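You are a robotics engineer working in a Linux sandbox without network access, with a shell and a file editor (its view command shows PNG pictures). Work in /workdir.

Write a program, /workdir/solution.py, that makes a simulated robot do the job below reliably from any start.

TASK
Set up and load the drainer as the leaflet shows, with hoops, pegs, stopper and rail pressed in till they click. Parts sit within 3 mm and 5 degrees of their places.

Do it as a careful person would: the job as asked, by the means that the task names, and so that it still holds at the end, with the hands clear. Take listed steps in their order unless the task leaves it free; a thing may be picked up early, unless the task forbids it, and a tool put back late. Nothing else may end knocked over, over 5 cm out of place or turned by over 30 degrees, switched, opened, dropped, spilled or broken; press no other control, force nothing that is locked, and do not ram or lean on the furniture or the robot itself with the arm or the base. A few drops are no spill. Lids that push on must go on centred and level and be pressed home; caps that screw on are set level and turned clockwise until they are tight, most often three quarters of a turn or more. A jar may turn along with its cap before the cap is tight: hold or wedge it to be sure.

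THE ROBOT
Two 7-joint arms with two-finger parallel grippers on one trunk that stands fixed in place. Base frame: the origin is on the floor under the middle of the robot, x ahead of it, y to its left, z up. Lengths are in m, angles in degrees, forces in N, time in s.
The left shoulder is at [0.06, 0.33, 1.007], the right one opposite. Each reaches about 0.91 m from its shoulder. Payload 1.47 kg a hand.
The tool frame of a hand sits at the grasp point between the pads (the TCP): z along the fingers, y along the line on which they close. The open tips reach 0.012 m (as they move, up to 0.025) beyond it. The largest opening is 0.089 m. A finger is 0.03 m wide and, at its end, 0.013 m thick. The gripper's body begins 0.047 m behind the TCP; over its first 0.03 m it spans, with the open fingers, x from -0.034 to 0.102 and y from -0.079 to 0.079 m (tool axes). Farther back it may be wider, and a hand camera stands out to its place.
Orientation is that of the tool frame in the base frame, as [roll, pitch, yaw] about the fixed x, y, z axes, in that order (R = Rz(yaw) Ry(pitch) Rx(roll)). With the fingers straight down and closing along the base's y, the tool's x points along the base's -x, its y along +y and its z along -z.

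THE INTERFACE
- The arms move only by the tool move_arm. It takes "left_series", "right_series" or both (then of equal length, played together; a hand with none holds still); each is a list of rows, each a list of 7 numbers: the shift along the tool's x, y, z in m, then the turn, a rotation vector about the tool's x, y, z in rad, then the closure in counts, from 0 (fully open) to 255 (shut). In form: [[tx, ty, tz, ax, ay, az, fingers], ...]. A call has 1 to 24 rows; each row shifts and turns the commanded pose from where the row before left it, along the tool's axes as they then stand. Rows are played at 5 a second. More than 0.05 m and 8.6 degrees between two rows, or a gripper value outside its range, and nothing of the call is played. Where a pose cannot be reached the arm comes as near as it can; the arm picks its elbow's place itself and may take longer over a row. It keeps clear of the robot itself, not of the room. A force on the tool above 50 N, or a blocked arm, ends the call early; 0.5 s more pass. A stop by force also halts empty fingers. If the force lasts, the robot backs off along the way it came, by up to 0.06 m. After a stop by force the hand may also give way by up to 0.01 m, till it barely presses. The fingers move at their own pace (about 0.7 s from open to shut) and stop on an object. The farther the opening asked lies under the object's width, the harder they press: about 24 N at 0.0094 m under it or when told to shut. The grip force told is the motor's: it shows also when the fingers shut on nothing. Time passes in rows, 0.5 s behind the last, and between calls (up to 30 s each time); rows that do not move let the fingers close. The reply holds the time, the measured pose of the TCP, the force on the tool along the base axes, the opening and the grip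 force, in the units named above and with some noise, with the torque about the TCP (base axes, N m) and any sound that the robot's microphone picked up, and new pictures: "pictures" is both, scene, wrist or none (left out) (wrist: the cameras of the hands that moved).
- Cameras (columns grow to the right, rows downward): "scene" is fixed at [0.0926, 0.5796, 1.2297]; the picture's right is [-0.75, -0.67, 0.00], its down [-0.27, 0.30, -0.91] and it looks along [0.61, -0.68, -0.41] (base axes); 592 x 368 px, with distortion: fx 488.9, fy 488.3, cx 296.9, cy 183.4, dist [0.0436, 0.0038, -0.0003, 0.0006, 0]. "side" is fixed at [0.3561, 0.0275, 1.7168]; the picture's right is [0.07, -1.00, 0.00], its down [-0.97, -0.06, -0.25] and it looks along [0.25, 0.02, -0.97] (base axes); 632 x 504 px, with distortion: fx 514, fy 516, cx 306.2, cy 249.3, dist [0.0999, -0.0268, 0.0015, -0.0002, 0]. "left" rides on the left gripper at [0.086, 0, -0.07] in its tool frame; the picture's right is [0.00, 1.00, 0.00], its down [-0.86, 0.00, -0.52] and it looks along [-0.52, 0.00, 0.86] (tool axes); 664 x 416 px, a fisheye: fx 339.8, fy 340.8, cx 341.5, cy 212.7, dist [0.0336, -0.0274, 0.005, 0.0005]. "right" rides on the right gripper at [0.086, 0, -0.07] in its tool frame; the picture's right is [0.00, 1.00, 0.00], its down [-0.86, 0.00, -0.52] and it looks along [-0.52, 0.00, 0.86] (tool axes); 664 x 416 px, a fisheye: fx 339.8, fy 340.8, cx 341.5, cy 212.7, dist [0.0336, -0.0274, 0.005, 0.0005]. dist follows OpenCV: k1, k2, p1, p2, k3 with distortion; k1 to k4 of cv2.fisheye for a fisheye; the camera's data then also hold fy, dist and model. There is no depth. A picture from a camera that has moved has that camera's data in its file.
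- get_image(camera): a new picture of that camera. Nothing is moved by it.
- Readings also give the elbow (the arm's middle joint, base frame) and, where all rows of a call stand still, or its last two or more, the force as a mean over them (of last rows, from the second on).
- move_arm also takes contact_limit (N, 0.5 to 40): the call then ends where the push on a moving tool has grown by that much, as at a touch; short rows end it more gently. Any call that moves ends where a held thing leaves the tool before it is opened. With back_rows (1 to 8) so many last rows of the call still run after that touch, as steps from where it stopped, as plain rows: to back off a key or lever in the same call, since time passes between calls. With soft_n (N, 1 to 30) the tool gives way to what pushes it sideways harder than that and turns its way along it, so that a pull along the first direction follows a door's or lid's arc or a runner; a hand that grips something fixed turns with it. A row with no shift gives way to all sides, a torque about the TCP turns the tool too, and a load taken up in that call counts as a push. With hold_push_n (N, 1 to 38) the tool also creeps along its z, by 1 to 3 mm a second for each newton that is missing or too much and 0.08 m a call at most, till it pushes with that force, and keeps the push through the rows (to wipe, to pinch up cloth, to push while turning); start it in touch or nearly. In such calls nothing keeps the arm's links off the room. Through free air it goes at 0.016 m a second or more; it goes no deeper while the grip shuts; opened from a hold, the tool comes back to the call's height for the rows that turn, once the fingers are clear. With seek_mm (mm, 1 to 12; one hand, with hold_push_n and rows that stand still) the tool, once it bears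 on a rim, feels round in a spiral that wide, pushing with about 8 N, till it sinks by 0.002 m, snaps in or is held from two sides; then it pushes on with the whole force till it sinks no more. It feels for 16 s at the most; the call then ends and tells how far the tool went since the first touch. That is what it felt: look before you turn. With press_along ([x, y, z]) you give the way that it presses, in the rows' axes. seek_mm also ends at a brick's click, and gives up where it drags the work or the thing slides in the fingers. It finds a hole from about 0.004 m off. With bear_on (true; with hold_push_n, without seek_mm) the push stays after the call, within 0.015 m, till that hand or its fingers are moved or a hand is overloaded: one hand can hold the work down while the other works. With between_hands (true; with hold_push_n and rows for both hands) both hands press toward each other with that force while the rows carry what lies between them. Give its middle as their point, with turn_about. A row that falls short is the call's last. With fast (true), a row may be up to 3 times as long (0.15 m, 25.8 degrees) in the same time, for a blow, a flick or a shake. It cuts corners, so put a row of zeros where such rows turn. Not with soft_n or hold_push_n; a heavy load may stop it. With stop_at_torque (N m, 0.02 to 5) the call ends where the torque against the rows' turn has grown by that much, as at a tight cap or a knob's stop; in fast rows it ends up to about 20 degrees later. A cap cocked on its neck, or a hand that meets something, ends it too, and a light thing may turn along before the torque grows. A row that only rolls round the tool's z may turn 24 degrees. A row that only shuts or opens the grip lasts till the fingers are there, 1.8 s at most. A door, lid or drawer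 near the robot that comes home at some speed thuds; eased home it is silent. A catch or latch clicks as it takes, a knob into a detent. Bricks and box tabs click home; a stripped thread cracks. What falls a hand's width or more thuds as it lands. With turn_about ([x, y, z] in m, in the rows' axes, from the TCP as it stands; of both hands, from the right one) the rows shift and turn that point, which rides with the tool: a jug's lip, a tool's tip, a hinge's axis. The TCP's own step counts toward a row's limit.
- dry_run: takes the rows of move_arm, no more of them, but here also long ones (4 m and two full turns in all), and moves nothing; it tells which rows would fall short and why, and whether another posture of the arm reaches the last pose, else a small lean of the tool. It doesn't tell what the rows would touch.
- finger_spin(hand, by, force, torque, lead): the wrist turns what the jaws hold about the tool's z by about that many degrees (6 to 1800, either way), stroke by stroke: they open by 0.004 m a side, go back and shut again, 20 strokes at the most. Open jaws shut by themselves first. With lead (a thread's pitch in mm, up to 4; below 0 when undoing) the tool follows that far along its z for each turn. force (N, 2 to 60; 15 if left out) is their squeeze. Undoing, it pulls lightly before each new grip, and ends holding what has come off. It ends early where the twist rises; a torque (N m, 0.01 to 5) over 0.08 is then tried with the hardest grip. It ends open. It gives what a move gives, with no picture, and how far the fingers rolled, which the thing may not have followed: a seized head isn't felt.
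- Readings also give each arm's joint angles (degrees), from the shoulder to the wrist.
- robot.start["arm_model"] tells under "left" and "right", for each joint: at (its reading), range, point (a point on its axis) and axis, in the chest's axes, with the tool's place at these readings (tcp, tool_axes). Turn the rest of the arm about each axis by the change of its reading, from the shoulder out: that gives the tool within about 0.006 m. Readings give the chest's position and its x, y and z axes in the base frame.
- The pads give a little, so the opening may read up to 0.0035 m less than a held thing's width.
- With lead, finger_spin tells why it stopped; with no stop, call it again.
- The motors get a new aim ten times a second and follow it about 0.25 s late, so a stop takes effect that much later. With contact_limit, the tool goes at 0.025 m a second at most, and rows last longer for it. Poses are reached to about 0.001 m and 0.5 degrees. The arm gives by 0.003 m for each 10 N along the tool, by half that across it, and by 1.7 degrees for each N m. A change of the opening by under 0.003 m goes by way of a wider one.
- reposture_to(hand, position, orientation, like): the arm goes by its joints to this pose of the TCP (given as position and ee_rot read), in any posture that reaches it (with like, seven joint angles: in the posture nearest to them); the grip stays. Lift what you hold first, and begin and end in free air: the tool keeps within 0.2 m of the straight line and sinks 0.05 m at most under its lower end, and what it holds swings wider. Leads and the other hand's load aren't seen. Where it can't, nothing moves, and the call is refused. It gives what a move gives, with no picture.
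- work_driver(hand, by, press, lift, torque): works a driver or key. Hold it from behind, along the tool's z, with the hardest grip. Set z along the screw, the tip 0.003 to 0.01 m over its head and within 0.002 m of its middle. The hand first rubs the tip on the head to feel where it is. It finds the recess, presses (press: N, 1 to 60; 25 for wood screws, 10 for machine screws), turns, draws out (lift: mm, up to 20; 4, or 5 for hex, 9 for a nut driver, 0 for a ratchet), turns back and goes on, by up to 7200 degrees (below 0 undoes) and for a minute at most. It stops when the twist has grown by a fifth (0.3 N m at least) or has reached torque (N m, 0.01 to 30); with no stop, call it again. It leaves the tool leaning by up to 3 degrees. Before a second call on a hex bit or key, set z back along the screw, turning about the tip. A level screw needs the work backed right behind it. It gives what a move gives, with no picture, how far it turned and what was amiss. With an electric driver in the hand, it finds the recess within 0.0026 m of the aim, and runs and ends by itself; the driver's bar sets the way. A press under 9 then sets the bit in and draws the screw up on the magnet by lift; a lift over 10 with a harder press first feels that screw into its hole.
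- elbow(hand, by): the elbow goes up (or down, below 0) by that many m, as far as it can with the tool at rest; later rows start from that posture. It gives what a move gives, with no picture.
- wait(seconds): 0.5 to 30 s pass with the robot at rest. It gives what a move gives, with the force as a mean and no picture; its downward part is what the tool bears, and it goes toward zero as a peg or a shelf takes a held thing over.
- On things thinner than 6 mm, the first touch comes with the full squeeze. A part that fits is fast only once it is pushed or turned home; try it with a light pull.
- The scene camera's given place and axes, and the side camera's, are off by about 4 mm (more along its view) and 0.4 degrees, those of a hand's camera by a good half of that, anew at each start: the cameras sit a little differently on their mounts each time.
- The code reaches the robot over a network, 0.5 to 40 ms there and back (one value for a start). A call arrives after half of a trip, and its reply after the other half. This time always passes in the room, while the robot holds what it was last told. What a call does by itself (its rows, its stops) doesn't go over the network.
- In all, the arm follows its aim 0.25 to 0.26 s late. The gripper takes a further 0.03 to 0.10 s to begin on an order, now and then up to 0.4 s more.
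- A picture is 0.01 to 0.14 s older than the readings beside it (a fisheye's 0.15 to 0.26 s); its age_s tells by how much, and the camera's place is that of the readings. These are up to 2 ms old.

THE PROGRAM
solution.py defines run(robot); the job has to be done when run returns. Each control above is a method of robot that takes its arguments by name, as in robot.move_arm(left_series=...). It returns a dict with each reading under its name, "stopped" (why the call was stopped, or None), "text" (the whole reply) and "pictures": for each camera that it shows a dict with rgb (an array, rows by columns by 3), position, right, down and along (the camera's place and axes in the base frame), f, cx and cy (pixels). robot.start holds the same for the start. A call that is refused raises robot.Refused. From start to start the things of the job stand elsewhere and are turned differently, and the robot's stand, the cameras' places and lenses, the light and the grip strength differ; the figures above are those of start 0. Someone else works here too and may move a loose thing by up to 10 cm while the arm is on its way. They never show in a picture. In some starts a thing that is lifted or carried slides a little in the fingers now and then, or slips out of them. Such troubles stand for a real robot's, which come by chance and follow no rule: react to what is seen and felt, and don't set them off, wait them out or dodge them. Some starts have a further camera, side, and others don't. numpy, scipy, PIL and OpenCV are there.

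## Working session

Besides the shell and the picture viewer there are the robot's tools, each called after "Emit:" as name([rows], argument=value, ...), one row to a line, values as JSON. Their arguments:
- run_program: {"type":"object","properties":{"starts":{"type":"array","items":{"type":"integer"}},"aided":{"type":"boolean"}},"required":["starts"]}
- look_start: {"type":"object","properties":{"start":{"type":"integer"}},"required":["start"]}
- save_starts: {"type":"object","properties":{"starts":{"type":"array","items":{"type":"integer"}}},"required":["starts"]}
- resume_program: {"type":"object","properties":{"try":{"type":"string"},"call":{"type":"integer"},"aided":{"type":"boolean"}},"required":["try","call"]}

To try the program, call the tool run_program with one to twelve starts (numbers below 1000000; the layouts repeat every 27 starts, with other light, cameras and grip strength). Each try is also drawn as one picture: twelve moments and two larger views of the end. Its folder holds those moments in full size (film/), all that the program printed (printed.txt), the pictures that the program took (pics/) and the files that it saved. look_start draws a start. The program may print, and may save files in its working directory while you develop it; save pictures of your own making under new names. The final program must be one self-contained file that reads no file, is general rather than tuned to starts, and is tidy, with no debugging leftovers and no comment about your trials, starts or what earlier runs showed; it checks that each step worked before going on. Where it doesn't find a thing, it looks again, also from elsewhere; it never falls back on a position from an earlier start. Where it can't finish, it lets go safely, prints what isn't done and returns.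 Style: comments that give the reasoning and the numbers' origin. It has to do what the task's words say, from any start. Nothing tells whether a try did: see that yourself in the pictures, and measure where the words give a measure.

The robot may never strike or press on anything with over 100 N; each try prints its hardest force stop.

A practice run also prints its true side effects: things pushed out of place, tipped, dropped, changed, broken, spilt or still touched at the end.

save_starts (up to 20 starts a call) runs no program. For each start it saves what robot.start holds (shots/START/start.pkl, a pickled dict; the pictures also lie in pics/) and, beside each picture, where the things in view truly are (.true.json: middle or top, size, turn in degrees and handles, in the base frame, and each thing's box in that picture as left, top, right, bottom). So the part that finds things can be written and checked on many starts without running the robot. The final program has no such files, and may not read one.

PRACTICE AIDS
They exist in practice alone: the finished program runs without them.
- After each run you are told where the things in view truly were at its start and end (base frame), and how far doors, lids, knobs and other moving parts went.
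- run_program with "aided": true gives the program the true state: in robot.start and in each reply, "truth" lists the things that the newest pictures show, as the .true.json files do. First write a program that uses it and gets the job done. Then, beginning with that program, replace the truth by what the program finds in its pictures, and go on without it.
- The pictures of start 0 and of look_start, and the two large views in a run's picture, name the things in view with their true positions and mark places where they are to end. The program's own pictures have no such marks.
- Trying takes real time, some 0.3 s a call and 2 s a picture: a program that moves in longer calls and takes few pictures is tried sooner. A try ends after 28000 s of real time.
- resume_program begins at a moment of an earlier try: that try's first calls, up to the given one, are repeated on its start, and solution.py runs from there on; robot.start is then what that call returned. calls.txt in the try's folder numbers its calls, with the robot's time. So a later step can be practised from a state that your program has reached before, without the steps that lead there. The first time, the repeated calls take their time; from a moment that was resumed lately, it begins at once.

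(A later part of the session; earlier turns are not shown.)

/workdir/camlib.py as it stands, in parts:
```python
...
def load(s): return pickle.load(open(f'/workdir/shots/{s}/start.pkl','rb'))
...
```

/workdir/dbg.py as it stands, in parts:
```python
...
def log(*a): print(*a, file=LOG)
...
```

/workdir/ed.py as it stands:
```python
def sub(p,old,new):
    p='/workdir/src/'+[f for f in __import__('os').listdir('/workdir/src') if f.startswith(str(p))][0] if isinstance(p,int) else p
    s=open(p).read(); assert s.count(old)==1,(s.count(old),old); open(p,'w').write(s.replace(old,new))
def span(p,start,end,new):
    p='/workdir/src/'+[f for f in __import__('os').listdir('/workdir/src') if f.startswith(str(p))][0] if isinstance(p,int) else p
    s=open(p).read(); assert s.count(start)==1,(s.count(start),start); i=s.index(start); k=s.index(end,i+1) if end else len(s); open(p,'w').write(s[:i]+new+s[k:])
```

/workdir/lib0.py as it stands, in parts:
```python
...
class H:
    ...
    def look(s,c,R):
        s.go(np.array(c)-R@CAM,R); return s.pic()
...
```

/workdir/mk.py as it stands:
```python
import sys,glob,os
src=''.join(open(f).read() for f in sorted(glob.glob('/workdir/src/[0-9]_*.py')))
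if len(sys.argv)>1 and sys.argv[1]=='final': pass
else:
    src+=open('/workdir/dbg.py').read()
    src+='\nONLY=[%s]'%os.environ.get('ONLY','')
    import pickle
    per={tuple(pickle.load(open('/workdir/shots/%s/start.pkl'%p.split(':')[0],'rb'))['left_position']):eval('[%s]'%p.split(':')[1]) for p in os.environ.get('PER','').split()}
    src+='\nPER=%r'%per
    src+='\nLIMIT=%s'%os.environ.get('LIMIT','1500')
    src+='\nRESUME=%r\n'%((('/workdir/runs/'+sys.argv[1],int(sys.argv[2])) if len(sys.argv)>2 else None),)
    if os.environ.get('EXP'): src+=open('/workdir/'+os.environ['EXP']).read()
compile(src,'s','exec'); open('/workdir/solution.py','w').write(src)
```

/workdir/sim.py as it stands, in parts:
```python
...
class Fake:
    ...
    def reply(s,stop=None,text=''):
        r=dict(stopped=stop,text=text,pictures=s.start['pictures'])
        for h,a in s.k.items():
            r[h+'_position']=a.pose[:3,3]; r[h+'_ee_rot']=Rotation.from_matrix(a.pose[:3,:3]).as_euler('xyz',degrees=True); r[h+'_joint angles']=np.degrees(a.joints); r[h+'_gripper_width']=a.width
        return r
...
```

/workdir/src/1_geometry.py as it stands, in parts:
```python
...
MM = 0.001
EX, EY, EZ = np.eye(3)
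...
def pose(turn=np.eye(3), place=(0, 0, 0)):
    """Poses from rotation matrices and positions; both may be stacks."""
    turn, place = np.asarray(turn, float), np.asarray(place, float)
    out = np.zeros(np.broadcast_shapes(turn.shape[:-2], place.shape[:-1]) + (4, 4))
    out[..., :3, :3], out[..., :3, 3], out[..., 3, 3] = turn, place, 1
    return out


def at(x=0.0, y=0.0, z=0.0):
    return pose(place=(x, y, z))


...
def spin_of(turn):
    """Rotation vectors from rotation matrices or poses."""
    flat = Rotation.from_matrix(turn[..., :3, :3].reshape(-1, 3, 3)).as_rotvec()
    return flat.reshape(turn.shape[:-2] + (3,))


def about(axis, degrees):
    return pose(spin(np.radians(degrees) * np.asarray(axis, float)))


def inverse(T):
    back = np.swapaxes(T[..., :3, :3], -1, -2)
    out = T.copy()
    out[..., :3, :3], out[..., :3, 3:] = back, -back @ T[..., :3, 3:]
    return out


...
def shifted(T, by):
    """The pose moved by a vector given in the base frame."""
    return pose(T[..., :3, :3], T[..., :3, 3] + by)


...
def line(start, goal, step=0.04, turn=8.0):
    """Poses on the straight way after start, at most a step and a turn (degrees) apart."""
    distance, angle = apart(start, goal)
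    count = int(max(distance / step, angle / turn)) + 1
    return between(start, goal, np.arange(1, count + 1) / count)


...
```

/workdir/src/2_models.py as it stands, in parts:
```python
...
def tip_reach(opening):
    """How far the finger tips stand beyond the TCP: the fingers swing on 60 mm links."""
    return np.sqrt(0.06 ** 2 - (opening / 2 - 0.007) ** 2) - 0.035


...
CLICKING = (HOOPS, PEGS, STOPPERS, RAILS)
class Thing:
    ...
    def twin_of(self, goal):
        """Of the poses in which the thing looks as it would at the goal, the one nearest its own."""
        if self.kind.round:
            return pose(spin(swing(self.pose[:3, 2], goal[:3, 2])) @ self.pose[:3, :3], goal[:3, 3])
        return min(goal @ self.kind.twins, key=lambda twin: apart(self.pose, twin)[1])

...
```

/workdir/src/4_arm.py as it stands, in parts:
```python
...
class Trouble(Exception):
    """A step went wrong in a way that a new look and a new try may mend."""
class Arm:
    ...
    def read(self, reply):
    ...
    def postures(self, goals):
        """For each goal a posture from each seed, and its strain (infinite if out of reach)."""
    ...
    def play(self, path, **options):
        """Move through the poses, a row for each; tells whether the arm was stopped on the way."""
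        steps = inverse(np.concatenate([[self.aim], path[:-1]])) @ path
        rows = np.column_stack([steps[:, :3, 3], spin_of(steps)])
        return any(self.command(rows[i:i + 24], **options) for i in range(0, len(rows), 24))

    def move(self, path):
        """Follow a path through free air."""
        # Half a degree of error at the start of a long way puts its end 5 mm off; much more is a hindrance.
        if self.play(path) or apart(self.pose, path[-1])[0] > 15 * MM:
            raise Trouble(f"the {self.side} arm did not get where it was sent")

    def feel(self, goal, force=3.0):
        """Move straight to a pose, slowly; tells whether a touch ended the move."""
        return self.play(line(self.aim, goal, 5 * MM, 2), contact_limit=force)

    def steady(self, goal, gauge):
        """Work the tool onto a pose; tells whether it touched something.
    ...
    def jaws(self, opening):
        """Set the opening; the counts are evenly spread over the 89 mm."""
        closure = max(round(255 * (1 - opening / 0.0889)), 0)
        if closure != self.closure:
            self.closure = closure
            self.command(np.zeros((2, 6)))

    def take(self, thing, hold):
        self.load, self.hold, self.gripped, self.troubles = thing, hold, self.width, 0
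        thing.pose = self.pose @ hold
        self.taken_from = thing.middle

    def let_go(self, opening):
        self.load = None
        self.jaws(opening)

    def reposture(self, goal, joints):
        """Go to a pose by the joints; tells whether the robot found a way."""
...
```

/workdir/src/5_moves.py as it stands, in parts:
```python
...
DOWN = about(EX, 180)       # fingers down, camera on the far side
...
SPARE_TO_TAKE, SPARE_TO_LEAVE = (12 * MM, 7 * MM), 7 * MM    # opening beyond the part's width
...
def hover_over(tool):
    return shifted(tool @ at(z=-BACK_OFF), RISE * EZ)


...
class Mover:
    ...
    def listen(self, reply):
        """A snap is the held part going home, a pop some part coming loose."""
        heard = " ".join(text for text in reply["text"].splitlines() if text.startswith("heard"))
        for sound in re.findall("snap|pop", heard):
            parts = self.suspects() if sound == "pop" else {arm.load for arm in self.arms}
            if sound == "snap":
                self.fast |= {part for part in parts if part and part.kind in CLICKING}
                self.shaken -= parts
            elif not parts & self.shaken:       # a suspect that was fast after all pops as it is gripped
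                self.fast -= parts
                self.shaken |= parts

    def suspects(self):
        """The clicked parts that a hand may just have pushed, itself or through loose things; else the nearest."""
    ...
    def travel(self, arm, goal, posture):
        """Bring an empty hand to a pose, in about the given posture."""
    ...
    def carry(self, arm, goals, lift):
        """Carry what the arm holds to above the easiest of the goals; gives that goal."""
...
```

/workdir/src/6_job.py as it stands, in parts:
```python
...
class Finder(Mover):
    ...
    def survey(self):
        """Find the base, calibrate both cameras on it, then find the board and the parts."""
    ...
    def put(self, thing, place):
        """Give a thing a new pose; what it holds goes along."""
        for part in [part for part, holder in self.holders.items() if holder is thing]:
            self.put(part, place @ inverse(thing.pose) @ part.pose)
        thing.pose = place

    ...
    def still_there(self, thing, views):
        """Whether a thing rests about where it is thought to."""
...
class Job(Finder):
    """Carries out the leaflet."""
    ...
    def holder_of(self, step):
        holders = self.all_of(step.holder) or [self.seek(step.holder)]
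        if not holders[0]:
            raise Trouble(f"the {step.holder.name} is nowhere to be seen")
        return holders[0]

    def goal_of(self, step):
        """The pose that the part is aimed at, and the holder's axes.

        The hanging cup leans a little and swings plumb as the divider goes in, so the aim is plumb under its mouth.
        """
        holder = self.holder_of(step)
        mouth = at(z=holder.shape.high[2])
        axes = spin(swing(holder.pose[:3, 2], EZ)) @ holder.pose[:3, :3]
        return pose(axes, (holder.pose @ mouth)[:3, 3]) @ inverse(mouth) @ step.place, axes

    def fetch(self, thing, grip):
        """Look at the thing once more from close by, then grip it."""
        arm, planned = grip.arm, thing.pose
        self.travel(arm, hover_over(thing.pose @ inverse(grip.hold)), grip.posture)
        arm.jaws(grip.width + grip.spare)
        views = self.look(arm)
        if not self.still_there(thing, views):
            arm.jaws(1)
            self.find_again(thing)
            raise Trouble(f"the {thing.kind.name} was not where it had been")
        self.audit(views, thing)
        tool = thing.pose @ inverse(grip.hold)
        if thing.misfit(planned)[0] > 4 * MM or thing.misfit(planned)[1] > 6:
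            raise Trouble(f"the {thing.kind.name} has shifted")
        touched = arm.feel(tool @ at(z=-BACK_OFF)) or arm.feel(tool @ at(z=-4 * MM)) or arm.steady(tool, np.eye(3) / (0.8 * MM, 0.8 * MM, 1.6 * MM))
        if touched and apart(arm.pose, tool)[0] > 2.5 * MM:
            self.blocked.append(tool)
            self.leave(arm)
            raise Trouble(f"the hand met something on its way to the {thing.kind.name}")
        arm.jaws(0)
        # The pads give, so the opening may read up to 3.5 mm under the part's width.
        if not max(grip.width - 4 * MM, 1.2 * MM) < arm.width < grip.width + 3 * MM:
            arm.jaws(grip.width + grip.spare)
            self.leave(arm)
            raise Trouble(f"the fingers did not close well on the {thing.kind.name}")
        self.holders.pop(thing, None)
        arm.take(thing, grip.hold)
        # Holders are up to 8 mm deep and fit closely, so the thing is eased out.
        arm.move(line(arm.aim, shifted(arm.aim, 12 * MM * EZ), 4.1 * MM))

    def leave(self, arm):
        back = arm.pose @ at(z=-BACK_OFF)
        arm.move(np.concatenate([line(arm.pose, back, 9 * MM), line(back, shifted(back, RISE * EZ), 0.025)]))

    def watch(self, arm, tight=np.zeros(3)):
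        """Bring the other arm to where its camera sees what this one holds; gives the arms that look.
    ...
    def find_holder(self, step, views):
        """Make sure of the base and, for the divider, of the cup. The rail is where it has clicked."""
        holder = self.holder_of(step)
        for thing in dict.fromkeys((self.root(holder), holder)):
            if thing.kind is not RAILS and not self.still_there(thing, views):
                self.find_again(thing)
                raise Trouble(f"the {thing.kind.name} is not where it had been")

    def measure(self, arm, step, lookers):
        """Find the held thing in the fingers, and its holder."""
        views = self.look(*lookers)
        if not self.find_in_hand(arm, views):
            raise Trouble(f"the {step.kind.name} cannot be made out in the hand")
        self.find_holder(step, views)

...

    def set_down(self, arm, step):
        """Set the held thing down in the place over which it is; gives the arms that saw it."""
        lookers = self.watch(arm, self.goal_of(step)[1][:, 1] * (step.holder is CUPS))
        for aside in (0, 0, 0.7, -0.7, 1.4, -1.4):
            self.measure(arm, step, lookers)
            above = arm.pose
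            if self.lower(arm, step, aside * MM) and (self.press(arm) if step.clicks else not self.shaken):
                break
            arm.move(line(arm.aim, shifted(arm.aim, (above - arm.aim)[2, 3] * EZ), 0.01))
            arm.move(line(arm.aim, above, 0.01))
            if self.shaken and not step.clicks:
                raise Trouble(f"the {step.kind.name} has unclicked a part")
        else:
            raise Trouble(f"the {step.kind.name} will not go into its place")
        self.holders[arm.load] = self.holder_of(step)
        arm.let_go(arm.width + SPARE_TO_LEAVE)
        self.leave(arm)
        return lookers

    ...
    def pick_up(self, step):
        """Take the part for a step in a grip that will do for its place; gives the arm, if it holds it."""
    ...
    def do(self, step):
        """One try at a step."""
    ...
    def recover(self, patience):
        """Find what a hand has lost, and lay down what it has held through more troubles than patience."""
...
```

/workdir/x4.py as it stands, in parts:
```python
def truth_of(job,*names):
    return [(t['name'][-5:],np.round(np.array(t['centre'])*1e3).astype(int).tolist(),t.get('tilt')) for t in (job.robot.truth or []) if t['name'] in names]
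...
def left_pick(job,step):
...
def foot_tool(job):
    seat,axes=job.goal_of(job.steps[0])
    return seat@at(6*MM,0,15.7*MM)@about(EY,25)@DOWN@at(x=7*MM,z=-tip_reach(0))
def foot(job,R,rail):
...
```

```bash
cd /workdir; for s in 10 14 37 18; do echo == $s; grep -E "##|>>" runs/033_start$s/log.txt | cut -c1-200; done; tail -36 runs/033_start10/log.txt | cut -c1-150
```

```text
== 10
>> rail: in place, 1.4 mm and 0.3 degrees off
>> the cup has shifted
## free F[-0.2  1.  -1.4] T[-0.   -0.02 -0.01]
## free F[-0.  -0.9  0.2] T[ 0.02 -0.   -0.01]
## free F[ 0.3 -0.2 -1.1] T[-0.01 -0.01  0.02]
## free F[-1.5 -0.1 -0.4] T[0.   0.02 0.02]
## free F[-0.4 -0.7 -1. ] T[ 0.   -0.    0.02]
## trial 0 1.2 2 LANDING tries 0 [ 0.2  0.5 15.7] [0.3 0.7 1.8] [1.1 0.4 0.4] [ 0.7 -0.4  0.2] F[-0.1  0.  -0.4] T[ 0.05 -0.03  0.01]
## foot 5 False
== 14
>> rail: in place, 0.8 mm and 0.2 degrees off
## free F[-0.3 -0.9 -0.5] T[ 0.   -0.01 -0.03]
## free F[-1.2 -1.  -0.5] T[ 0.02  0.01 -0.04]
## free F[ 0.1 -0.1 -0.9] T[-0.03 -0.   -0.01]
## free F[-0.2  0.7 -1.3] T[ 0.   -0.01  0.01]
## free F[ 0.5  1.1 -1. ] T[-0.    0.03  0.  ]
## trial 0 1.2 2 LANDING tries 0 [ 0.1  0.3 15.4] [0.4 1.4 2.4] [0.3 1.5 0.3] [0.4 1.5 0.3] F[0.5 0.8 0.1] T[ 0.   -0.04 -0.02]
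## foot 5 False
== 37
>> rail: in place, 1.4 mm and 0.3 degrees off
>> the cup has shifted
## free F[ 0.1  0.2 -0. ] T[-0.01  0.01 -0.02]
## free F[ 0.1  0.5 -0.7] T[-0.   -0.01 -0.02]
## free F[-1.1  0.  -0. ] T[ 0.    0.02 -0.02]
## free F[ 0.   0.2 -0.1] T[-0.02 -0.02 -0.03]
## free F[ 0.4  0.9 -0.3] T[0.01 0.01 0.  ]
## trial 0 1.2 2 DESCENT tries 0 [ 0.3  0.3 16.3] [0.  1.9 2.4] [-0.2  1.3  0.1] [-0.2  1.2  0.1] F[-0.2  0.2 -0.4] T[-0.03 -0.02  0.02]
## foot 5 False
== 18
>> a part came unclicked as the fingers opened
>> the rail has shifted
>> rail: in place, 1.3 mm and 0.1 degrees off
## free F[-0.2 -0.3 -0.5] T[-0.01 -0.04 -0.01]
## free F[ 0.3 -0.4 -0.8] T[ 0.   -0.02 -0.01]
## free F[ 0.2  0.5 -0.5] T[-0.01 -0.    0.01]
## free F[-0.1  0.8 -0.3] T[ 0.01 -0.03 -0.02]
## free F[-0.8 -0.6 -1.5] T[-0.    0.    0.01]
## trial 0 1.2 2 DESCENT tries 0 [-0.2 -0.8 16.5] [0.4 0.  1.9] [1.3 0.  0.6] [ 0.8 -0.1  0.6] F[-0.6  0.3  0.5] T[-0.01 -0.04 -0.03]
## foot 5 False
  #87 t207 l n1 c3.0 p[714.3   1.1 892. ] e[ 0.5  1.5 -0.6] F[ 1  0 -1] w57.1  
  #88 t208 l n1 c3.0 p[713.4  -0.1 892.9] e[-0.4  0.3  0.3] F[ 0  0 -1] w57.1  
  #89 t209 l n1 c3.0 p[714.3  -0.6 892.3] e[ 0.5 -0.2 -0.3] F[ 0 -1  0] w57.1  
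  #90 t212 l n14 c2 p[714.5  -0.7 878.4] e[ 0.7 -0.3 -1.2] F[ 0  0 -1] w57.1  
  #91 t214 l n8 c2 p[714.2  -1.5 877. ]  F[0 0 1] w57.1 TOUCH5 heard: pop
   suspects [('rail', array([716., -22., 821.]))]
  #92 t215 l n4  p[713.4  -1.1 876.8] e[-0.8  0.4 -0.2] F[0 0 0] w57.1  
  #93 t217 l n5  p[714.6  -1.5 892.9] e[ 0.4  0.  -1.1] F[ 1  1 -1] w57.1  
## trial 0 1.2 2 LANDING tries 0 [ 0.2  0.5 15.7] [0.3 0.7 1.8] [1.1 0.4 0.4] [ 0.7 -0.4  0.2] F[-0.1  0.  -0.4] T[ 0.05 -0.03  0.01]
  #94 t219 l n7  p[712.5 139.  935.2] e[-1.1 -0.6 -1.4] F[0 1 0] w57.1  
  #95 t221 r n4  p[714.8 -71.2 818.5] e[-1.3 -0.2 -0.9] F[1 0 0] w0.1  
  #96 t222 r n6 c3.0 p[714.5 -48.4 802.2] e[-1.6 -0.3 -0.9] F[1 0 0] w0.1  
  #97 t223 r n1 c3.0 p[714.9 -47.3 802.2] e[-1.2  0.8 -0.9] F[0 0 0] w0.1  
  #98 t224 r n1 c3.0 p[716.2 -48.2 802.3] e[ 0.1 -0.1 -0.8] F[0 1 0] w0.1  
  #99 t226 r n13 c18 p[716.7 -45.7 794.8]  F[ 0 -1  2] w0.1 TOUCH10 heard: snap
  #100 t228 r n3  p[716.  -49.5 804.6] e[-0.7  0.4  0.7] F[0 1 0] w0.1  
  #101 t228 r n1 c3.0 p[715.1 -48.  802.7] e[-1.   0.1 -0.4] F[ 0 -1  0] w0.1  
  #102 t229 r n1 c3.0 p[715.1 -48.  802.8] e[-1.   0.1 -0.3] F[-1 -1  0] w0.1  
  #103 t230 r n1 c3.0 p[716.4 -48.2 802.9] e[ 0.3 -0.1 -0.2] F[0 0 0] w0.1  
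  #104 t232 r n13 c18 p[716.6 -44.7 794.9]  F[-1 -1  1] w0.1 TOUCH10 
  #105 t234 r n3  p[716.2 -47.5 803.3] e[-0.4  1.4 -0.7] F[0 0 0] w0.1  
  #106 t234 r n1 c3.0 p[716.2 -47.4 803. ] e[ 0.1  0.7 -0.1] F[0 0 0] w0.1  
  #107 t237 r n13 c18 p[716.3 -45.3 794.9]  F[-1  0  1] w0.1 TOUCH10 
  #108 t238 r n3  p[716.4 -49.  803.5] e[ 0.1  0.5 -0.5] F[0 0 0] w0.1  
  #109 t239 r n1 c3.0 p[715.7 -47.5 801.9] e[-0.4  0.6 -1.2] F[0 0 0] w0.1  
  #110 t240 r n1 c3.0 p[715.8 -47.5 802.2] e[-0.3  0.6 -0.9] F[0 0 0] w0.1  
  #111 t240 r n1 c3.0 p[716.8 -48.2 803. ] e[ 0.7 -0.1 -0.1] F[1 0 0] w0.1  
  #112 t243 r n13 c18 p[716.7 -45.2 794.9]  F[ 0 -1  0] w0.1 TOUCH10 
  #113 t244 r n3  p[715.6 -49.4 804.2] e[-1.1  0.   0.2] F[0 0 0] w0.1  
  #114 t245 r n1 c3.0 p[715.1 -48.  804.1] e[-1.   0.1  1. ] F[ 0  0 -1] w0.1  
  #115 t245 r n1 c3.0 p[715.8 -48.3 802.3] e[-0.3 -0.2 -0.8] F[0 0 0] w0.1  
  #116 t248 r n13 c18 p[716.6 -45.7 794.7]  F[0 0 0] w0.1 TOUCH9 
  #117 t249 r n3  p[716.5 -48.7 803.9] e[-0.1  1.2  0.1] F[0 0 0] w0.1  
## foot 5 False
ENOUGH
cpu 44
```

```bash
cd /workdir; for s in 14 37 18; do echo == $s; grep -B22 -E "## trial" runs/033_start$s/log.txt | cut -c1-150 | grep -v -E "free|n4  p"; done; grep -c snap runs/033_start*/log.txt
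```

```text
== 14
  #80 t182 r n9  p[ 713.1 -201.9  900.7] e[-3.  -0.8  1.9] F[0 0 1] w63.2  
  #81 t183 r n2  p[ 713.1 -201.8  900.7] e[-3.  -0.7  1.9] F[0 0 0] w0.1  
  #82 t184 l n3 c3.0 p[714.1   1.8 906. ] e[ 1.3 -0.1  0.5] F[1 1 1] w56.9  
  #83 t186 l n3 c3.0 p[713.4   2.6 891.8] e[ 0.6  0.7 -1.7] F[0 0 0] w56.9  
  #84 t186 l n1 c3.0 p[713.2   0.1 890.2] e[ 0.4  0.7 -2.3] F[0 0 0] w56.9  
  #85 t187 l n1 c3.0 p[712.9  -0.9 889.7] e[ 0.1 -0.3 -0.8] F[ 0  0 -1] w56.9  
  #86 t188 l n1 c3.0 p[711.4  -1.1 891.2] e[-1.4 -0.5  0.7] F[1 0 0] w56.9  
  #87 t188 l n1 c3.0 p[713.1  -0.7 889.9] e[ 0.3 -0.1 -0.6] F[-1  0  0] w56.9  
  #88 t192 l n14 c2 p[714.2  -1.  876.9] e[ 1.4 -0.4 -0.6] F[ 1 -1 -1] w56.9  
  #89 t193 l n8 c2 p[714.3  -0.9 874.8]  F[0 1 0] w56.9 TOUCH4 heard: pop
   suspects [('rail', array([716., -22., 820.]))]
  #91 t196 l n5  p[714.   -0.7 891.8] e[-0.3  0.2 -0. ] F[ 0  0 -1] w56.9  
## trial 0 1.2 2 LANDING tries 0 [ 0.1  0.3 15.4] [0.4 1.4 2.4] [0.3 1.5 0.3] [0.4 1.5 0.3] F[0.5 0.8 0.1] T[ 0.   -0.04 -0.02]
== 37
  #97 t221 r n8  p[ 715.3 -203.3  901.4] e[-0.9 -2.1  2.1] F[0 0 0] w64.4  
  #98 t223 r n2  p[ 715.5 -203.1  901. ] e[-0.7 -1.9  1.7] F[0 1 0] w0.3  
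  #99 t224 l n3 c3.0 p[712.8   1.7 903.6] e[-0.1 -0.2 -1.7] F[0 0 0] w56.7  
  #100 t225 l n3 c3.0 p[711.9   1.8 893.3] e[-1.  -0.1  0. ] F[ 0  0 -1] w56.7  
  #101 t226 l n1 c3.0 p[711.7  -0.8 891. ] e[-1.2 -0.2 -1.3] F[0 0 0] w56.7  
  #102 t226 l n1 c3.0 p[712.9  -1.  890.4] e[-0.  -0.4  0.1] F[ 0  0 -1] w56.7  
  #103 t227 l n1 c3.0 p[712.9  -1.2 890.1] e[-0.  -0.6 -0.2] F[0 1 0] w56.7  
  #104 t228 l n1 c3.0 p[712.5  -0.  890. ] e[-0.4  0.6 -0.3] F[0 0 0] w56.7  
  #105 t228 l n1 c3.0 p[712.6  -0.1 890.1] e[-0.3  0.5 -0.2] F[ 1  0 -1] w56.7  
  #106 t229 l n1 c3.0 p[713.2  -1.1 890.9] e[ 0.3 -0.5  0.6] F[-1  0  0] w56.7  
  #107 t230 l n1 c3.0 p[713.2  -0.9 890.6] e[ 0.3 -0.3  0.3] F[ 0  0 -1] w56.7  
  #108 t233 l n14 c2 p[714.8  -0.6 876.7] e[ 1.9 -0.  -0.6] F[ 1 -1 -1] w56.7  heard: pop
   suspects [('rail', array([716., -22., 821.]))]
  #109 t235 l n8 c2 p[714.2  -0.4 874.4]  F[-1  0  1] w56.7 TOUCH6 
  #111 t238 l n5  p[713.9  -0.1 890.9] e[-0.3  0.3 -0.5] F[-1  0  0] w56.7  
## trial 0 1.2 2 DESCENT tries 0 [ 0.3  0.3 16.3] [0.  1.9 2.4] [-0.2  1.3  0.1] [-0.2  1.2  0.1] F[-0.2  0.2 -0.4] T[-0.03 -0.02  0.02]
== 18
  #103 t233 r n13  p[ 420.5 -418.6 1049.9] e[ 0.5  1.4 -0.1] F[ 0 -1  0] w63.8  
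  #104 t236 r reposture_to n0  p[ 536.9 -272.6 1049.8]  F[1 0 0] w63.8  
  #105 t239 r n10  p[ 714.8 -251.   897.4] e[-1.2  0.2 -1.2] F[0 0 1] w63.8  
  #106 t240 r n2  p[ 714.6 -251.1  897.2] e[-1.4  0.1 -1.4] F[0 0 0] w0.1  
  #107 t241 l n3 c3.0 p[709.7 -48.  903.5] e[-1.2  0.1  0. ] F[ 0 -1  0] w56.8  
  #108 t242 l n3 c3.0 p[709.9 -47.3 890.9] e[-1.   0.8 -0.6] F[ 0  1 -1] w56.8  
  #109 t243 l n1 c3.0 p[710.2 -49.9 889.9] e[-0.7  0.7 -0.6] F[ 0  0 -1] w56.8  
  #110 t244 l n1 c3.0 p[711.1 -50.3 889.1] e[0.2 0.3 0.6] F[ 0 -1 -1] w56.8  
  #111 t245 l n1 c3.0 p[710.9 -51.3 888.8] e[ 0.  -0.7  0.3] F[ 0  0 -1] w56.8  
  #112 t245 l n1 c3.0 p[710.8 -51.5 887. ] e[-0.1 -0.9 -1.5] F[ 0  1 -1] w56.8  
  #113 t246 l n1 c3.0 p[711.2 -50.4 889.4] e[0.3 0.2 0.9] F[0 0 0] w56.8  
  #114 t247 l n1 c3.0 p[710.  -50.3 888.7] e[-0.9  0.3  0.2] F[ 0  1 -1] w56.8  
  #115 t248 l n1 c3.0 p[710.1 -50.4 889. ] e[-0.8  0.2  0.5] F[0 0 0] w56.8  
  #116 t251 l n14 c2 p[710.9 -51.  874.4] e[ 0.  -0.4 -1.1] F[ 1  0 -1] w56.8  heard: pop
   suspects [('rail', array([716., -72., 820.]))]
  #117 t252 l n8 c2 p[710.9 -51.9 873.1]  F[0 0 0] w56.8 TOUCH5 
  #119 t255 l n5  p[710.8 -51.  890.1] e[-0.1  0.9  0. ] F[-1  0 -2] w56.8  
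## trial 0 1.2 2 DESCENT tries 0 [-0.2 -0.8 16.5] [0.4 0.  1.9] [1.3 0.  0.6] [ 0.8 -0.1  0.6] F[-0.6  0.3  0.5] T[-0.01 -0.04 -0.03]
runs/033_start10/log.txt:2
runs/033_start14/log.txt:2
runs/033_start18/log.txt:3
runs/033_start37/log.txt:2
```

```bash
cd /workdir; cat > x5.py <<'EOF'
def work(job):
    R=job.arms[1]; goal=at(0.715,-0.12,0.95)@about(EY,-10)@DOWN
    P,S=R.postures(goal); R.reposture(goal,P[np.argmin(S)]); R.aim=goal
    def go(d,n=1,**o):
        R.play(line(R.aim,shifted(R.aim,np.array(d)*MM),np.linalg.norm(d)*MM/(n-0.5)+1e-9),**o)
        return np.r_[(R.pose-goal)[:3,3]*1e3,np.degrees(spin_of(R.pose@inverse(goal)))]
    def show(tag,L):
        L=np.array(L); log('##',tag)
        for i,a in enumerate('xyz'): log('## ',a,' '.join('%.1f'%v for v in L[:,i]))
    show('still',[go((0,0,0)) for _ in range(8)])
    show('y+0.15',[go((0,0.15,0)) for _ in range(24)])
    show('y-0.15',[go((0,-0.15,0)) for _ in range(24)])
    show('z-0.5',[go((0,0,-0.5)) for _ in range(24)])
    show('z+0.5',[go((0,0,0.5)) for _ in range(24)])
    show('updown1',[go((0,0,12*s)) for _ in range(6) for s in (-1,1)])
    show('updown1 c',[go((0,0,12*s),contact_limit=3) for _ in range(6) for s in (-1,1)])
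    show('updown12 c',[go((0,0,12*s),12,contact_limit=3) for _ in range(4) for s in (-1,1)])
    show('still',[go((0,0,0)) for _ in range(8)])
Job.work=work; Job.finish=lambda job:0
EOF
ONLY=6,7,8 LIMIT=620 EXP=x5.py python3 mk.py
```

```text
(no output)
```

Emit:
run_program(starts=[10], aided=true)

```text
start 10: the program ran to its end; ended at 135 s after 145 calls; force stops 0; side effects: none; picture: runs/034_start10/film.png
truly, at the start (base frame, m): drainer base middle [0.701, 0.095, 0.767], turned -90.0 degrees; hooked cutlery cup middle [0.653, -0.163, 0.796], turned 53.0 degrees; cup divider middle [0.583, -0.073, 0.756], turned -151.0 degrees; saucer middle [0.716, 0.291, 0.813], turned -90.0 degrees; saucer middle [0.716, 0.356, 0.813], turned -90.0 degrees; amber tea glass middle [0.571, 0.285, 0.788], turned -90.0 degrees; amber tea glass middle [0.571, 0.375, 0.788], turned -90.0 degrees; saucer hoop middle [0.561, 0.205, 0.791], turned -90.0 degrees; saucer hoop middle [0.561, 0.16, 0.791], turned -90.0 degrees; saucer hoop middle [0.561, 0.115, 0.791], turned -90.0 degrees; orange peg middle [0.561, 0.065, 0.781], turned -90.0 degrees; orange peg middle [0.561, 0.02, 0.781], turned -90.0 degrees; black drain stopper middle [0.574, -0.191, 0.764], turned 57.0 degrees; steel rail middle [0.711, -0.09, 0.812], turned -90.0 degrees; brown parts board middle [0.656, 0.095, 0.778], turned -90.0 degrees; yellow dish cloth middle [0.746, -0.364, 0.762]
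truly, at the end (base frame, m): drainer base middle [0.701, 0.095, 0.767], turned -90.0 degrees; hooked cutlery cup middle [0.653, -0.163, 0.796], turned 53.0 degrees; cup divider middle [0.583, -0.073, 0.756], turned -151.0 degrees; saucer middle [0.716, 0.291, 0.813], turned -90.0 degrees; saucer middle [0.716, 0.356, 0.813], turned -90.0 degrees; amber tea glass middle [0.571, 0.285, 0.788], turned -90.0 degrees; amber tea glass middle [0.571, 0.375, 0.788], turned -90.0 degrees; saucer hoop middle [0.561, 0.205, 0.791], turned -90.0 degrees; saucer hoop middle [0.561, 0.16, 0.791], turned -90.0 degrees; saucer hoop middle [0.561, 0.115, 0.791], turned -90.0 degrees; orange peg middle [0.561, 0.065, 0.781], turned -90.0 degrees; orange peg middle [0.561, 0.02, 0.781], turned -90.0 degrees; black drain stopper middle [0.574, -0.191, 0.764], turned 57.0 degrees; steel rail middle [0.711, -0.09, 0.812], turned -90.0 degrees; drainer leaflet middle [0.899, 0.095, 0.873], turned -90.0 degrees; brown parts board middle [0.656, 0.095, 0.778], turned -90.0 degrees
Not done: rail, cup, divider
```

```bash
cd /workdir; grep -E "##|>>" runs/034_start10/log.txt | cut -c1-200
```

```text
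## still
##  x 0.2 0.2 0.2 0.2 0.2 0.2 0.2 0.2
##  y 0.3 0.3 0.4 0.4 0.4 0.3 0.3 0.4
##  z -0.2 -0.2 -0.2 -0.2 -0.2 -0.2 -0.2 -0.2
## y+0.15
##  x 0.2 0.2 0.2 0.2 0.3 0.1 0.1 0.1 0.1 0.1 -0.1 -0.3 -0.3 0.1 0.1 0.1 0.1 0.5 0.6 -0.4 -0.4 -0.3 -0.3 -0.2
##  y 0.4 0.3 0.3 0.3 0.3 0.4 0.4 0.4 0.4 0.4 0.4 0.3 0.4 1.2 1.0 1.0 1.0 2.2 2.0 2.6 2.9 2.6 2.5 2.5
##  z -0.2 -0.2 -0.2 -0.2 0.7 0.0 0.0 0.1 0.0 0.0 -0.1 -0.2 -0.2 -0.3 -0.4 -0.4 -0.4 -0.2 -0.3 -0.2 0.6 -0.1 -0.1 -0.1
## y-0.15
##  x -0.3 -0.3 -0.3 -0.3 0.5 0.4 0.3 0.3 0.3 0.3 -0.8 -0.7 -0.7 0.0 0.0 0.0 0.0 0.0 0.0 0.0 0.0 1.1 1.0 1.1
##  y 2.6 2.5 2.5 2.6 1.9 2.1 1.0 1.2 1.2 1.1 1.8 1.6 1.6 1.4 1.6 1.6 1.6 1.6 1.5 1.6 1.6 0.7 0.8 0.8
##  z -0.1 -0.1 -0.1 -0.1 0.9 0.9 0.9 0.9 0.9 0.9 0.7 0.8 0.8 -0.5 -0.4 -0.4 -0.4 -0.4 -0.4 -0.4 -0.4 -0.2 -0.2 -0.2
## z-0.5
##  x 0.4 -0.6 0.4 0.3 0.3 0.3 0.2 0.2 0.5 -0.6 0.4 0.4 0.6 0.5 0.2 0.1 0.5 0.4 -0.4 -0.3 -0.3 -0.3 -0.5 -0.5
##  y -0.2 0.4 -0.3 -0.2 -0.1 -0.2 -0.1 -0.2 -0.1 0.2 -0.5 -0.6 -0.5 -0.5 -0.5 -0.5 -0.6 -0.6 0.9 0.7 0.7 -0.1 -0.1 -0.1
##  z -1.4 -1.2 -2.2 -2.2 -2.2 -3.2 -3.3 -3.2 -4.3 -4.7 -4.5 -5.8 -6.8 -6.9 -7.9 -7.9 -8.8 -8.9 -9.7 -9.8 -9.8 -10.9 -12.0 -12.1
## z+0.5
##  x -0.4 -0.3 -0.6 -0.7 -0.5 -0.2 -0.2 -0.2 -0.5 -0.5 -0.4 -0.4 -0.7 -0.7 -0.5 -0.5 -0.5 -0.5 -0.4 -0.4 -0.4 -0.4 0.5 0.4
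##  y -0.1 1.0 0.0 0.1 0.0 1.0 0.9 0.7 0.0 0.2 0.1 0.1 -0.1 0.0 0.0 0.1 -0.1 0.0 -0.2 -0.1 -0.2 -0.2 -0.5 -0.4
##  z -12.0 -11.8 -10.7 -10.7 -9.8 -8.5 -8.7 -7.4 -7.8 -7.8 -6.6 -6.6 -5.7 -5.6 -4.7 -4.7 -3.7 -3.6 -2.8 -2.8 -1.8 -0.8 -0.5 -0.6
## updown1
##  x 0.1 -0.5 -0.1 -0.2 -0.6 -0.4 -1.1 -1.1 -0.9 -1.1 -0.6 -0.8
##  y -0.6 -0.7 -0.2 0.3 -0.8 -0.3 -0.5 -0.7 -1.0 -0.6 -0.6 0.5
##  z -11.4 -0.8 -11.5 -0.1 -12.2 -0.5 -11.7 0.0 -11.4 -0.2 -11.7 -0.8
## updown1 c
##  x -0.4 -0.7 -1.5 -0.3 -0.2 -0.5 -0.3 -0.5 -1.2 -0.6 -0.1 -0.5
##  y 0.4 0.2 1.3 0.8 1.0 0.8 0.8 0.5 0.8 0.7 0.1 -0.4
##  z -13.8 -0.9 -13.4 -1.3 -12.5 -0.8 -12.3 -0.2 -12.1 0.1 -11.7 0.5
## updown12 c
##  x 0.0 0.7 0.1 1.0 0.0 0.6 -0.3 0.4
##  y -0.7 -0.5 0.0 0.3 -0.5 -0.7 0.4 -0.2
##  z -12.9 -0.4 -13.1 -0.5 -13.3 0.0 -12.8 -0.1
## still
##  x 0.3 0.3 0.4 0.3 0.3 0.4 0.3 0.3
##  y -0.2 -0.2 -0.3 -0.2 -0.2 -0.3 -0.2 -0.2
##  z -0.4 -0.4 -0.4 -0.4 -0.4 -0.4 -0.4 -0.4
>> Not done: rail, cup, divider
```

```bash
cd /workdir; python3 - <<'EOF'
from ed import *
span(5,'        """A snap is the held part going home','            elif not parts & self.shaken:','''        """A snap is a part going home, a pop one coming loose."""
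        heard = " ".join(text for text in reply["text"].splitlines() if text.startswith("heard"))
        for sound in re.findall("snap|pop", heard):
            held = {arm.load for arm in self.arms if arm.load and arm.load.kind in CLICKING}
            parts = held if held and sound == "snap" else self.suspects()
            if sound == "snap":
                self.fast |= parts
                self.shaken -= parts
''')
EOF
sed -n 40,62p src/5_moves.py; cat ed.py
```

```text
class Mover:
    """Moves the two arms among the things that are known."""

    def __init__(self, robot):
        self.robot, self.board = robot, None
        self.arms = [Arm(robot, side, self.listen) for side in ("left", "right")]
        self.things, self.room = [], []
        self.fast, self.shaken = set(), set()   # parts that have clicked, and that may have come loose again
        self.blocked = []                       # grips on the way to which the hand met something

    def listen(self, reply):
        """A snap is a part going home, a pop one coming loose."""
        heard = " ".join(text for text in reply["text"].splitlines() if text.startswith("heard"))
        for sound in re.findall("snap|pop", heard):
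            held = {arm.load for arm in self.arms if arm.load and arm.load.kind in CLICKING}
            parts = held if held and sound == "snap" else self.suspects()
            if sound == "snap":
                self.fast |= parts
                self.shaken -= parts
            elif not parts & self.shaken:       # a suspect that was fast after all pops as it is gripped
                self.fast -= parts
def sub(p,old,new):
    p='/workdir/src/'+[f for f in __import__('os').listdir('/workdir/src') if f.startswith(str(p))][0] if isinstance(p,int) else p
    s=open(p).read(); assert s.count(old)==1,(s.count(old),old); open(p,'w').write(s.replace(old,new))
def span(p,start,end,new):
    p='/workdir/src/'+[f for f in __import__('os').listdir('/workdir/src') if f.startswith(str(p))][0] if isinstance(p,int) else p
    s=open(p).read(); assert s.count(start)==1,(s.count(start),start); i=s.index(start); k=s.index(end,i+1) if end else len(s); open(p,'w').write(s[:i]+new+s[k:])
```

```bash
cd /workdir; python3 - <<'EOF'
from ed import *
span(6,'    def goal_of(self, step):','    def fetch(','''    def goal_of(self, step):
        """The pose that the part is aimed at, and the holder's axes."""
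        place = self.holder_of(step).pose
        return place @ step.place, place[:3, :3]

''')
sub(6,'''    def set_down(self, arm, step):''','''    def reseat(self, step):
        """Click the rail home again, whatever hangs on it, with shut finger tips on the outer edge of its foot.

        Leaning out by 25 degrees, the hand clears the hook and the tray's rim.
        A push at 20 degrees passes through the seat, so it does not pry.
        """
        seat, axes = self.goal_of(step)
        edge = at(6 * MM, 0, 15.7 * MM) @ about(EY, 25) @ DOWN @ at(x=7 * MM, z=-tip_reach(0))
        outside = at(0.03, 0, 0.05) @ edge @ at(z=-0.02)
        arm = min(self.arms, key=lambda arm: arm.postures(seat @ edge)[1].min())
        postures, strains = arm.postures(seat @ outside)
        self.travel(arm, seat @ outside, postures[np.argmin(strains)])
        arm.jaws(0)
        self.find_holder(step, self.look(arm))
        seat, axes = self.goal_of(step)
        near, push = seat @ edge @ at(z=-8 * MM), axes @ about(EY, 20)[:3, 2]
        for _ in range(4):
            if step.part in self.shaken and not (arm.feel(near) or arm.steady(near, np.eye(3) / MM)):
                arm.play(line(arm.aim, shifted(arm.aim, -0.03 * push), 2.5 * MM), contact_limit=18)
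                arm.move(line(arm.aim, arm.aim @ at(z=-0.01), 4 * MM))
        arm.move(line(arm.aim, seat @ outside, 0.02))
        if step.part in self.shaken:
            step.part = None
            raise Trouble("the rail will not click where it stands")
        for other in self.steps:
            if other.part and step.part in (other.part, self.holders.get(other.part)):
                self.put(other.part, self.goal_of(other)[0])

    def set_down(self, arm, step):''')
EOF
cat > x6.py <<'EOF'
exec(open('/workdir/x4.py').read().split('def work')[0]) if 0 else None
EOF
python3 - <<'EOF'
s=open('/workdir/x4.py').read().split('def work')[0]
s+='''
def hang(job,L,step,gap,limit):
    goal,axes=job.goal_of(step); final=L.load.twin_of(goal)@inverse(L.hold); G=axes/(0.35*MM,1*MM,1.2*MM)
    off=lambda:((L.pose-final)[:3,3]@axes*1e3).round(1)
    rail=job.steps[0].part; stage='ok'
    for o in step.entry[1:]@axes.T: L.feel(shifted(final,o+2*MM*EZ))
    L.steady(shifted(final,16*MM*EZ),G); o0=off()
    if rail not in job.fast: stage='ENTER'
    opt=dict(contact_limit=3) if limit else {}
    L.play(shifted(L.aim,-(o0[2]-gap-0.25)*MM*EZ)[None],**opt); o1=off()
    if stage=='ok' and rail not in job.fast: stage='DESCENT'
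    for k in range(3):
        if off()[2]-0.25>gap+0.5: L.play(shifted(L.aim,-(off()[2]-gap-0.25)*MM*EZ)[None])
    o2=off()
    if stage=='ok' and rail not in job.fast: stage='STEP'
    L.let_go(L.width+SPARE_TO_LEAVE)
    if stage=='ok' and rail not in job.fast: stage='RELEASE'
    log('## cup',gap,limit,stage,o0,o1,o2)
    return final
def work(job):
    job.survey(); L,R=job.arms
    while not job.steps[0].part:
        try: job.recover(1); job.do(job.steps[0])
        except Trouble as e: log('>>',e)
    step=job.steps[1]; rail=job.steps[0].part
    goal,axes=job.goal_of(step); X=axes[:,0]
    tool=foot_tool(job); P,S=R.postures(tool); close=shifted(tool@at(z=-0.015),0.02*X+0.01*EZ); out=shifted(close,0.13*X+0.08*EZ)
    def reset(final,h):
        if rail in job.fast: return
        up=shifted(final,h*EZ); away=shifted(final,(h+0.02)*EZ-0.14*X)
        L.move(np.concatenate([line(L.aim,up,0.015),line(up,away)])); R.move(line(R.aim,close))
        foot(job,R,rail); R.move(line(R.aim,out))
    if job.board.pose[1,3]>0.07:
        left_pick(job,step); cup=L.load
        job.travel(R,out,P[np.argmin(S)]); R.jaws(0)
        for n in range(200):
            job.measure(L,step,[L,R]); hold=L.hold
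            final=hang(job,L,step,(0.3,0.8,1.5)[n%3],n%2)
            if rail not in job.fast:
                L.jaws(0.075); L.move(line(L.aim,shifted(final,-7*MM*X),0.004))
            else: L.feel(final)
            L.jaws(0); L.take(cup,hold)
            L.move(line(L.aim,shifted(final,2*MM*EZ),0.004)); L.move(line(L.aim,shifted(final,0.02*EZ),0.006))
            reset(final,0.04); L.move(line(L.aim,shifted(final,step.entry[0]@axes.T)))
    arm=None
    while not arm:
        try: arm=job.pick_up(step)
        except Trouble as e: log('>>',e)
    cup=arm.load; job.carry(arm,goal[None],axes@step.entry[0]); job.measure(arm,step,job.watch(arm)); hang(job,arm,step,0.5,1); job.leave(arm)
    job.holders[cup]=rail; step.part=cup
    if rail not in job.fast: job.reseat(job.steps[0])
    step=job.steps[2]; left_pick(job,step); div=L.load
    for n in range(200):
        job.measure(L,step,job.watch(L,job.goal_of(step)[1][:,1]) if n==0 else [L,R]); hold=L.hold; w=L.width
        if n==0: seen=R.pose,R.joints
        goal,A=job.goal_of(step); final=div.twin_of(goal)@inverse(hold); Z=A[:,2]
        off=lambda:((L.pose-final)[:3,3]@A*1e3).round(1)
        mode=('drop','light','firm')[n%3]; stage='ok'
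        L.feel(shifted(final,87*MM*Z)); L.steady(shifted(final,81*MM*Z),A/(0.6*MM,0.3*MM,1.2*MM)); o0=off()
        hit=L.play(shifted(L.aim,-13*MM*Z)[None],contact_limit=2); o1=off()
        if rail not in job.fast: stage='ENTRY'
        if hit and o1[2]>72: stage='MISS'
        else:
            if mode=='light': L.gripped-=0.003; L.jaws(w-0.0015); log('## light',w,L.width,job.robot.last['left_grasp_force'])
            if mode!='drop':
                hit=L.play(line(L.aim,shifted(L.aim,-(o1[2]-(12 if mode=='light' else 3))*MM*Z),0.03),contact_limit=2)
                if stage=='ok' and rail not in job.fast: stage='DESCENT'
            o2=off(); L.let_go(w+SPARE_TO_LEAVE)
            if stage=='ok' and rail not in job.fast: stage='RELEASE'
        log('## div',mode,stage,hit,o0,o1,off(),'close',L.pose[:3,1].round(1))
        if stage!='MISS':
            job.leave(L)
        else: L.move(line(L.aim,shifted(final,0.11*Z),0.01))
        if rail not in job.fast:
            L.move(line(L.aim,shifted(L.aim,0.03*EZ-0.14*X))); job.travel(R,close,P[np.argmin(S)]); R.jaws(0); foot(job,R,rail); R.move(line(R.aim,out)); job.travel(R,*seen)
            job.put(cup,job.goal_of(job.steps[1])[0]@at(z=0.085)@about(EY,-1.5)@at(z=-0.085))
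        if stage!='MISS':
            L.move(line(L.aim,hover_over(final))); div.pose=job.goal_of(step)[0]
            V=job.look(L,R); job.still_there(cup,V); div.pose=div.twin_of(job.goal_of(step)[0]); log('##',truth_of(job,'cup divider','hooked cutlery cup'))
            final=div.pose@inverse(hold); Z=cup.pose[:3,2]
            L.feel(final@at(z=-0.02)); L.feel(final); L.jaws(0); L.take(div,hold)
            L.move(line(L.aim,shifted(final,0.105*Z),0.015))
            log('## pulled',rail in job.fast)
            if rail not in job.fast:
                L.move(line(L.aim,shifted(L.aim,0.01*EZ-0.14*X))); job.travel(R,close,P[np.argmin(S)]); R.jaws(0); foot(job,R,rail); R.move(line(R.aim,out)); job.travel(R,*seen)
                job.put(cup,job.goal_of(job.steps[1])[0]@at(z=0.085)@about(EY,-1.5)@at(z=-0.085))
        L.move(line(L.aim,shifted(final,0.1*EZ)))
Job.work=work; Job.finish=lambda job:0
'''
open('/workdir/x6.py','w').write(s)
EOF
ONLY=6,7,8 LIMIT=700 EXP=x6.py python3 mk.py
```

```text
(no output)
```

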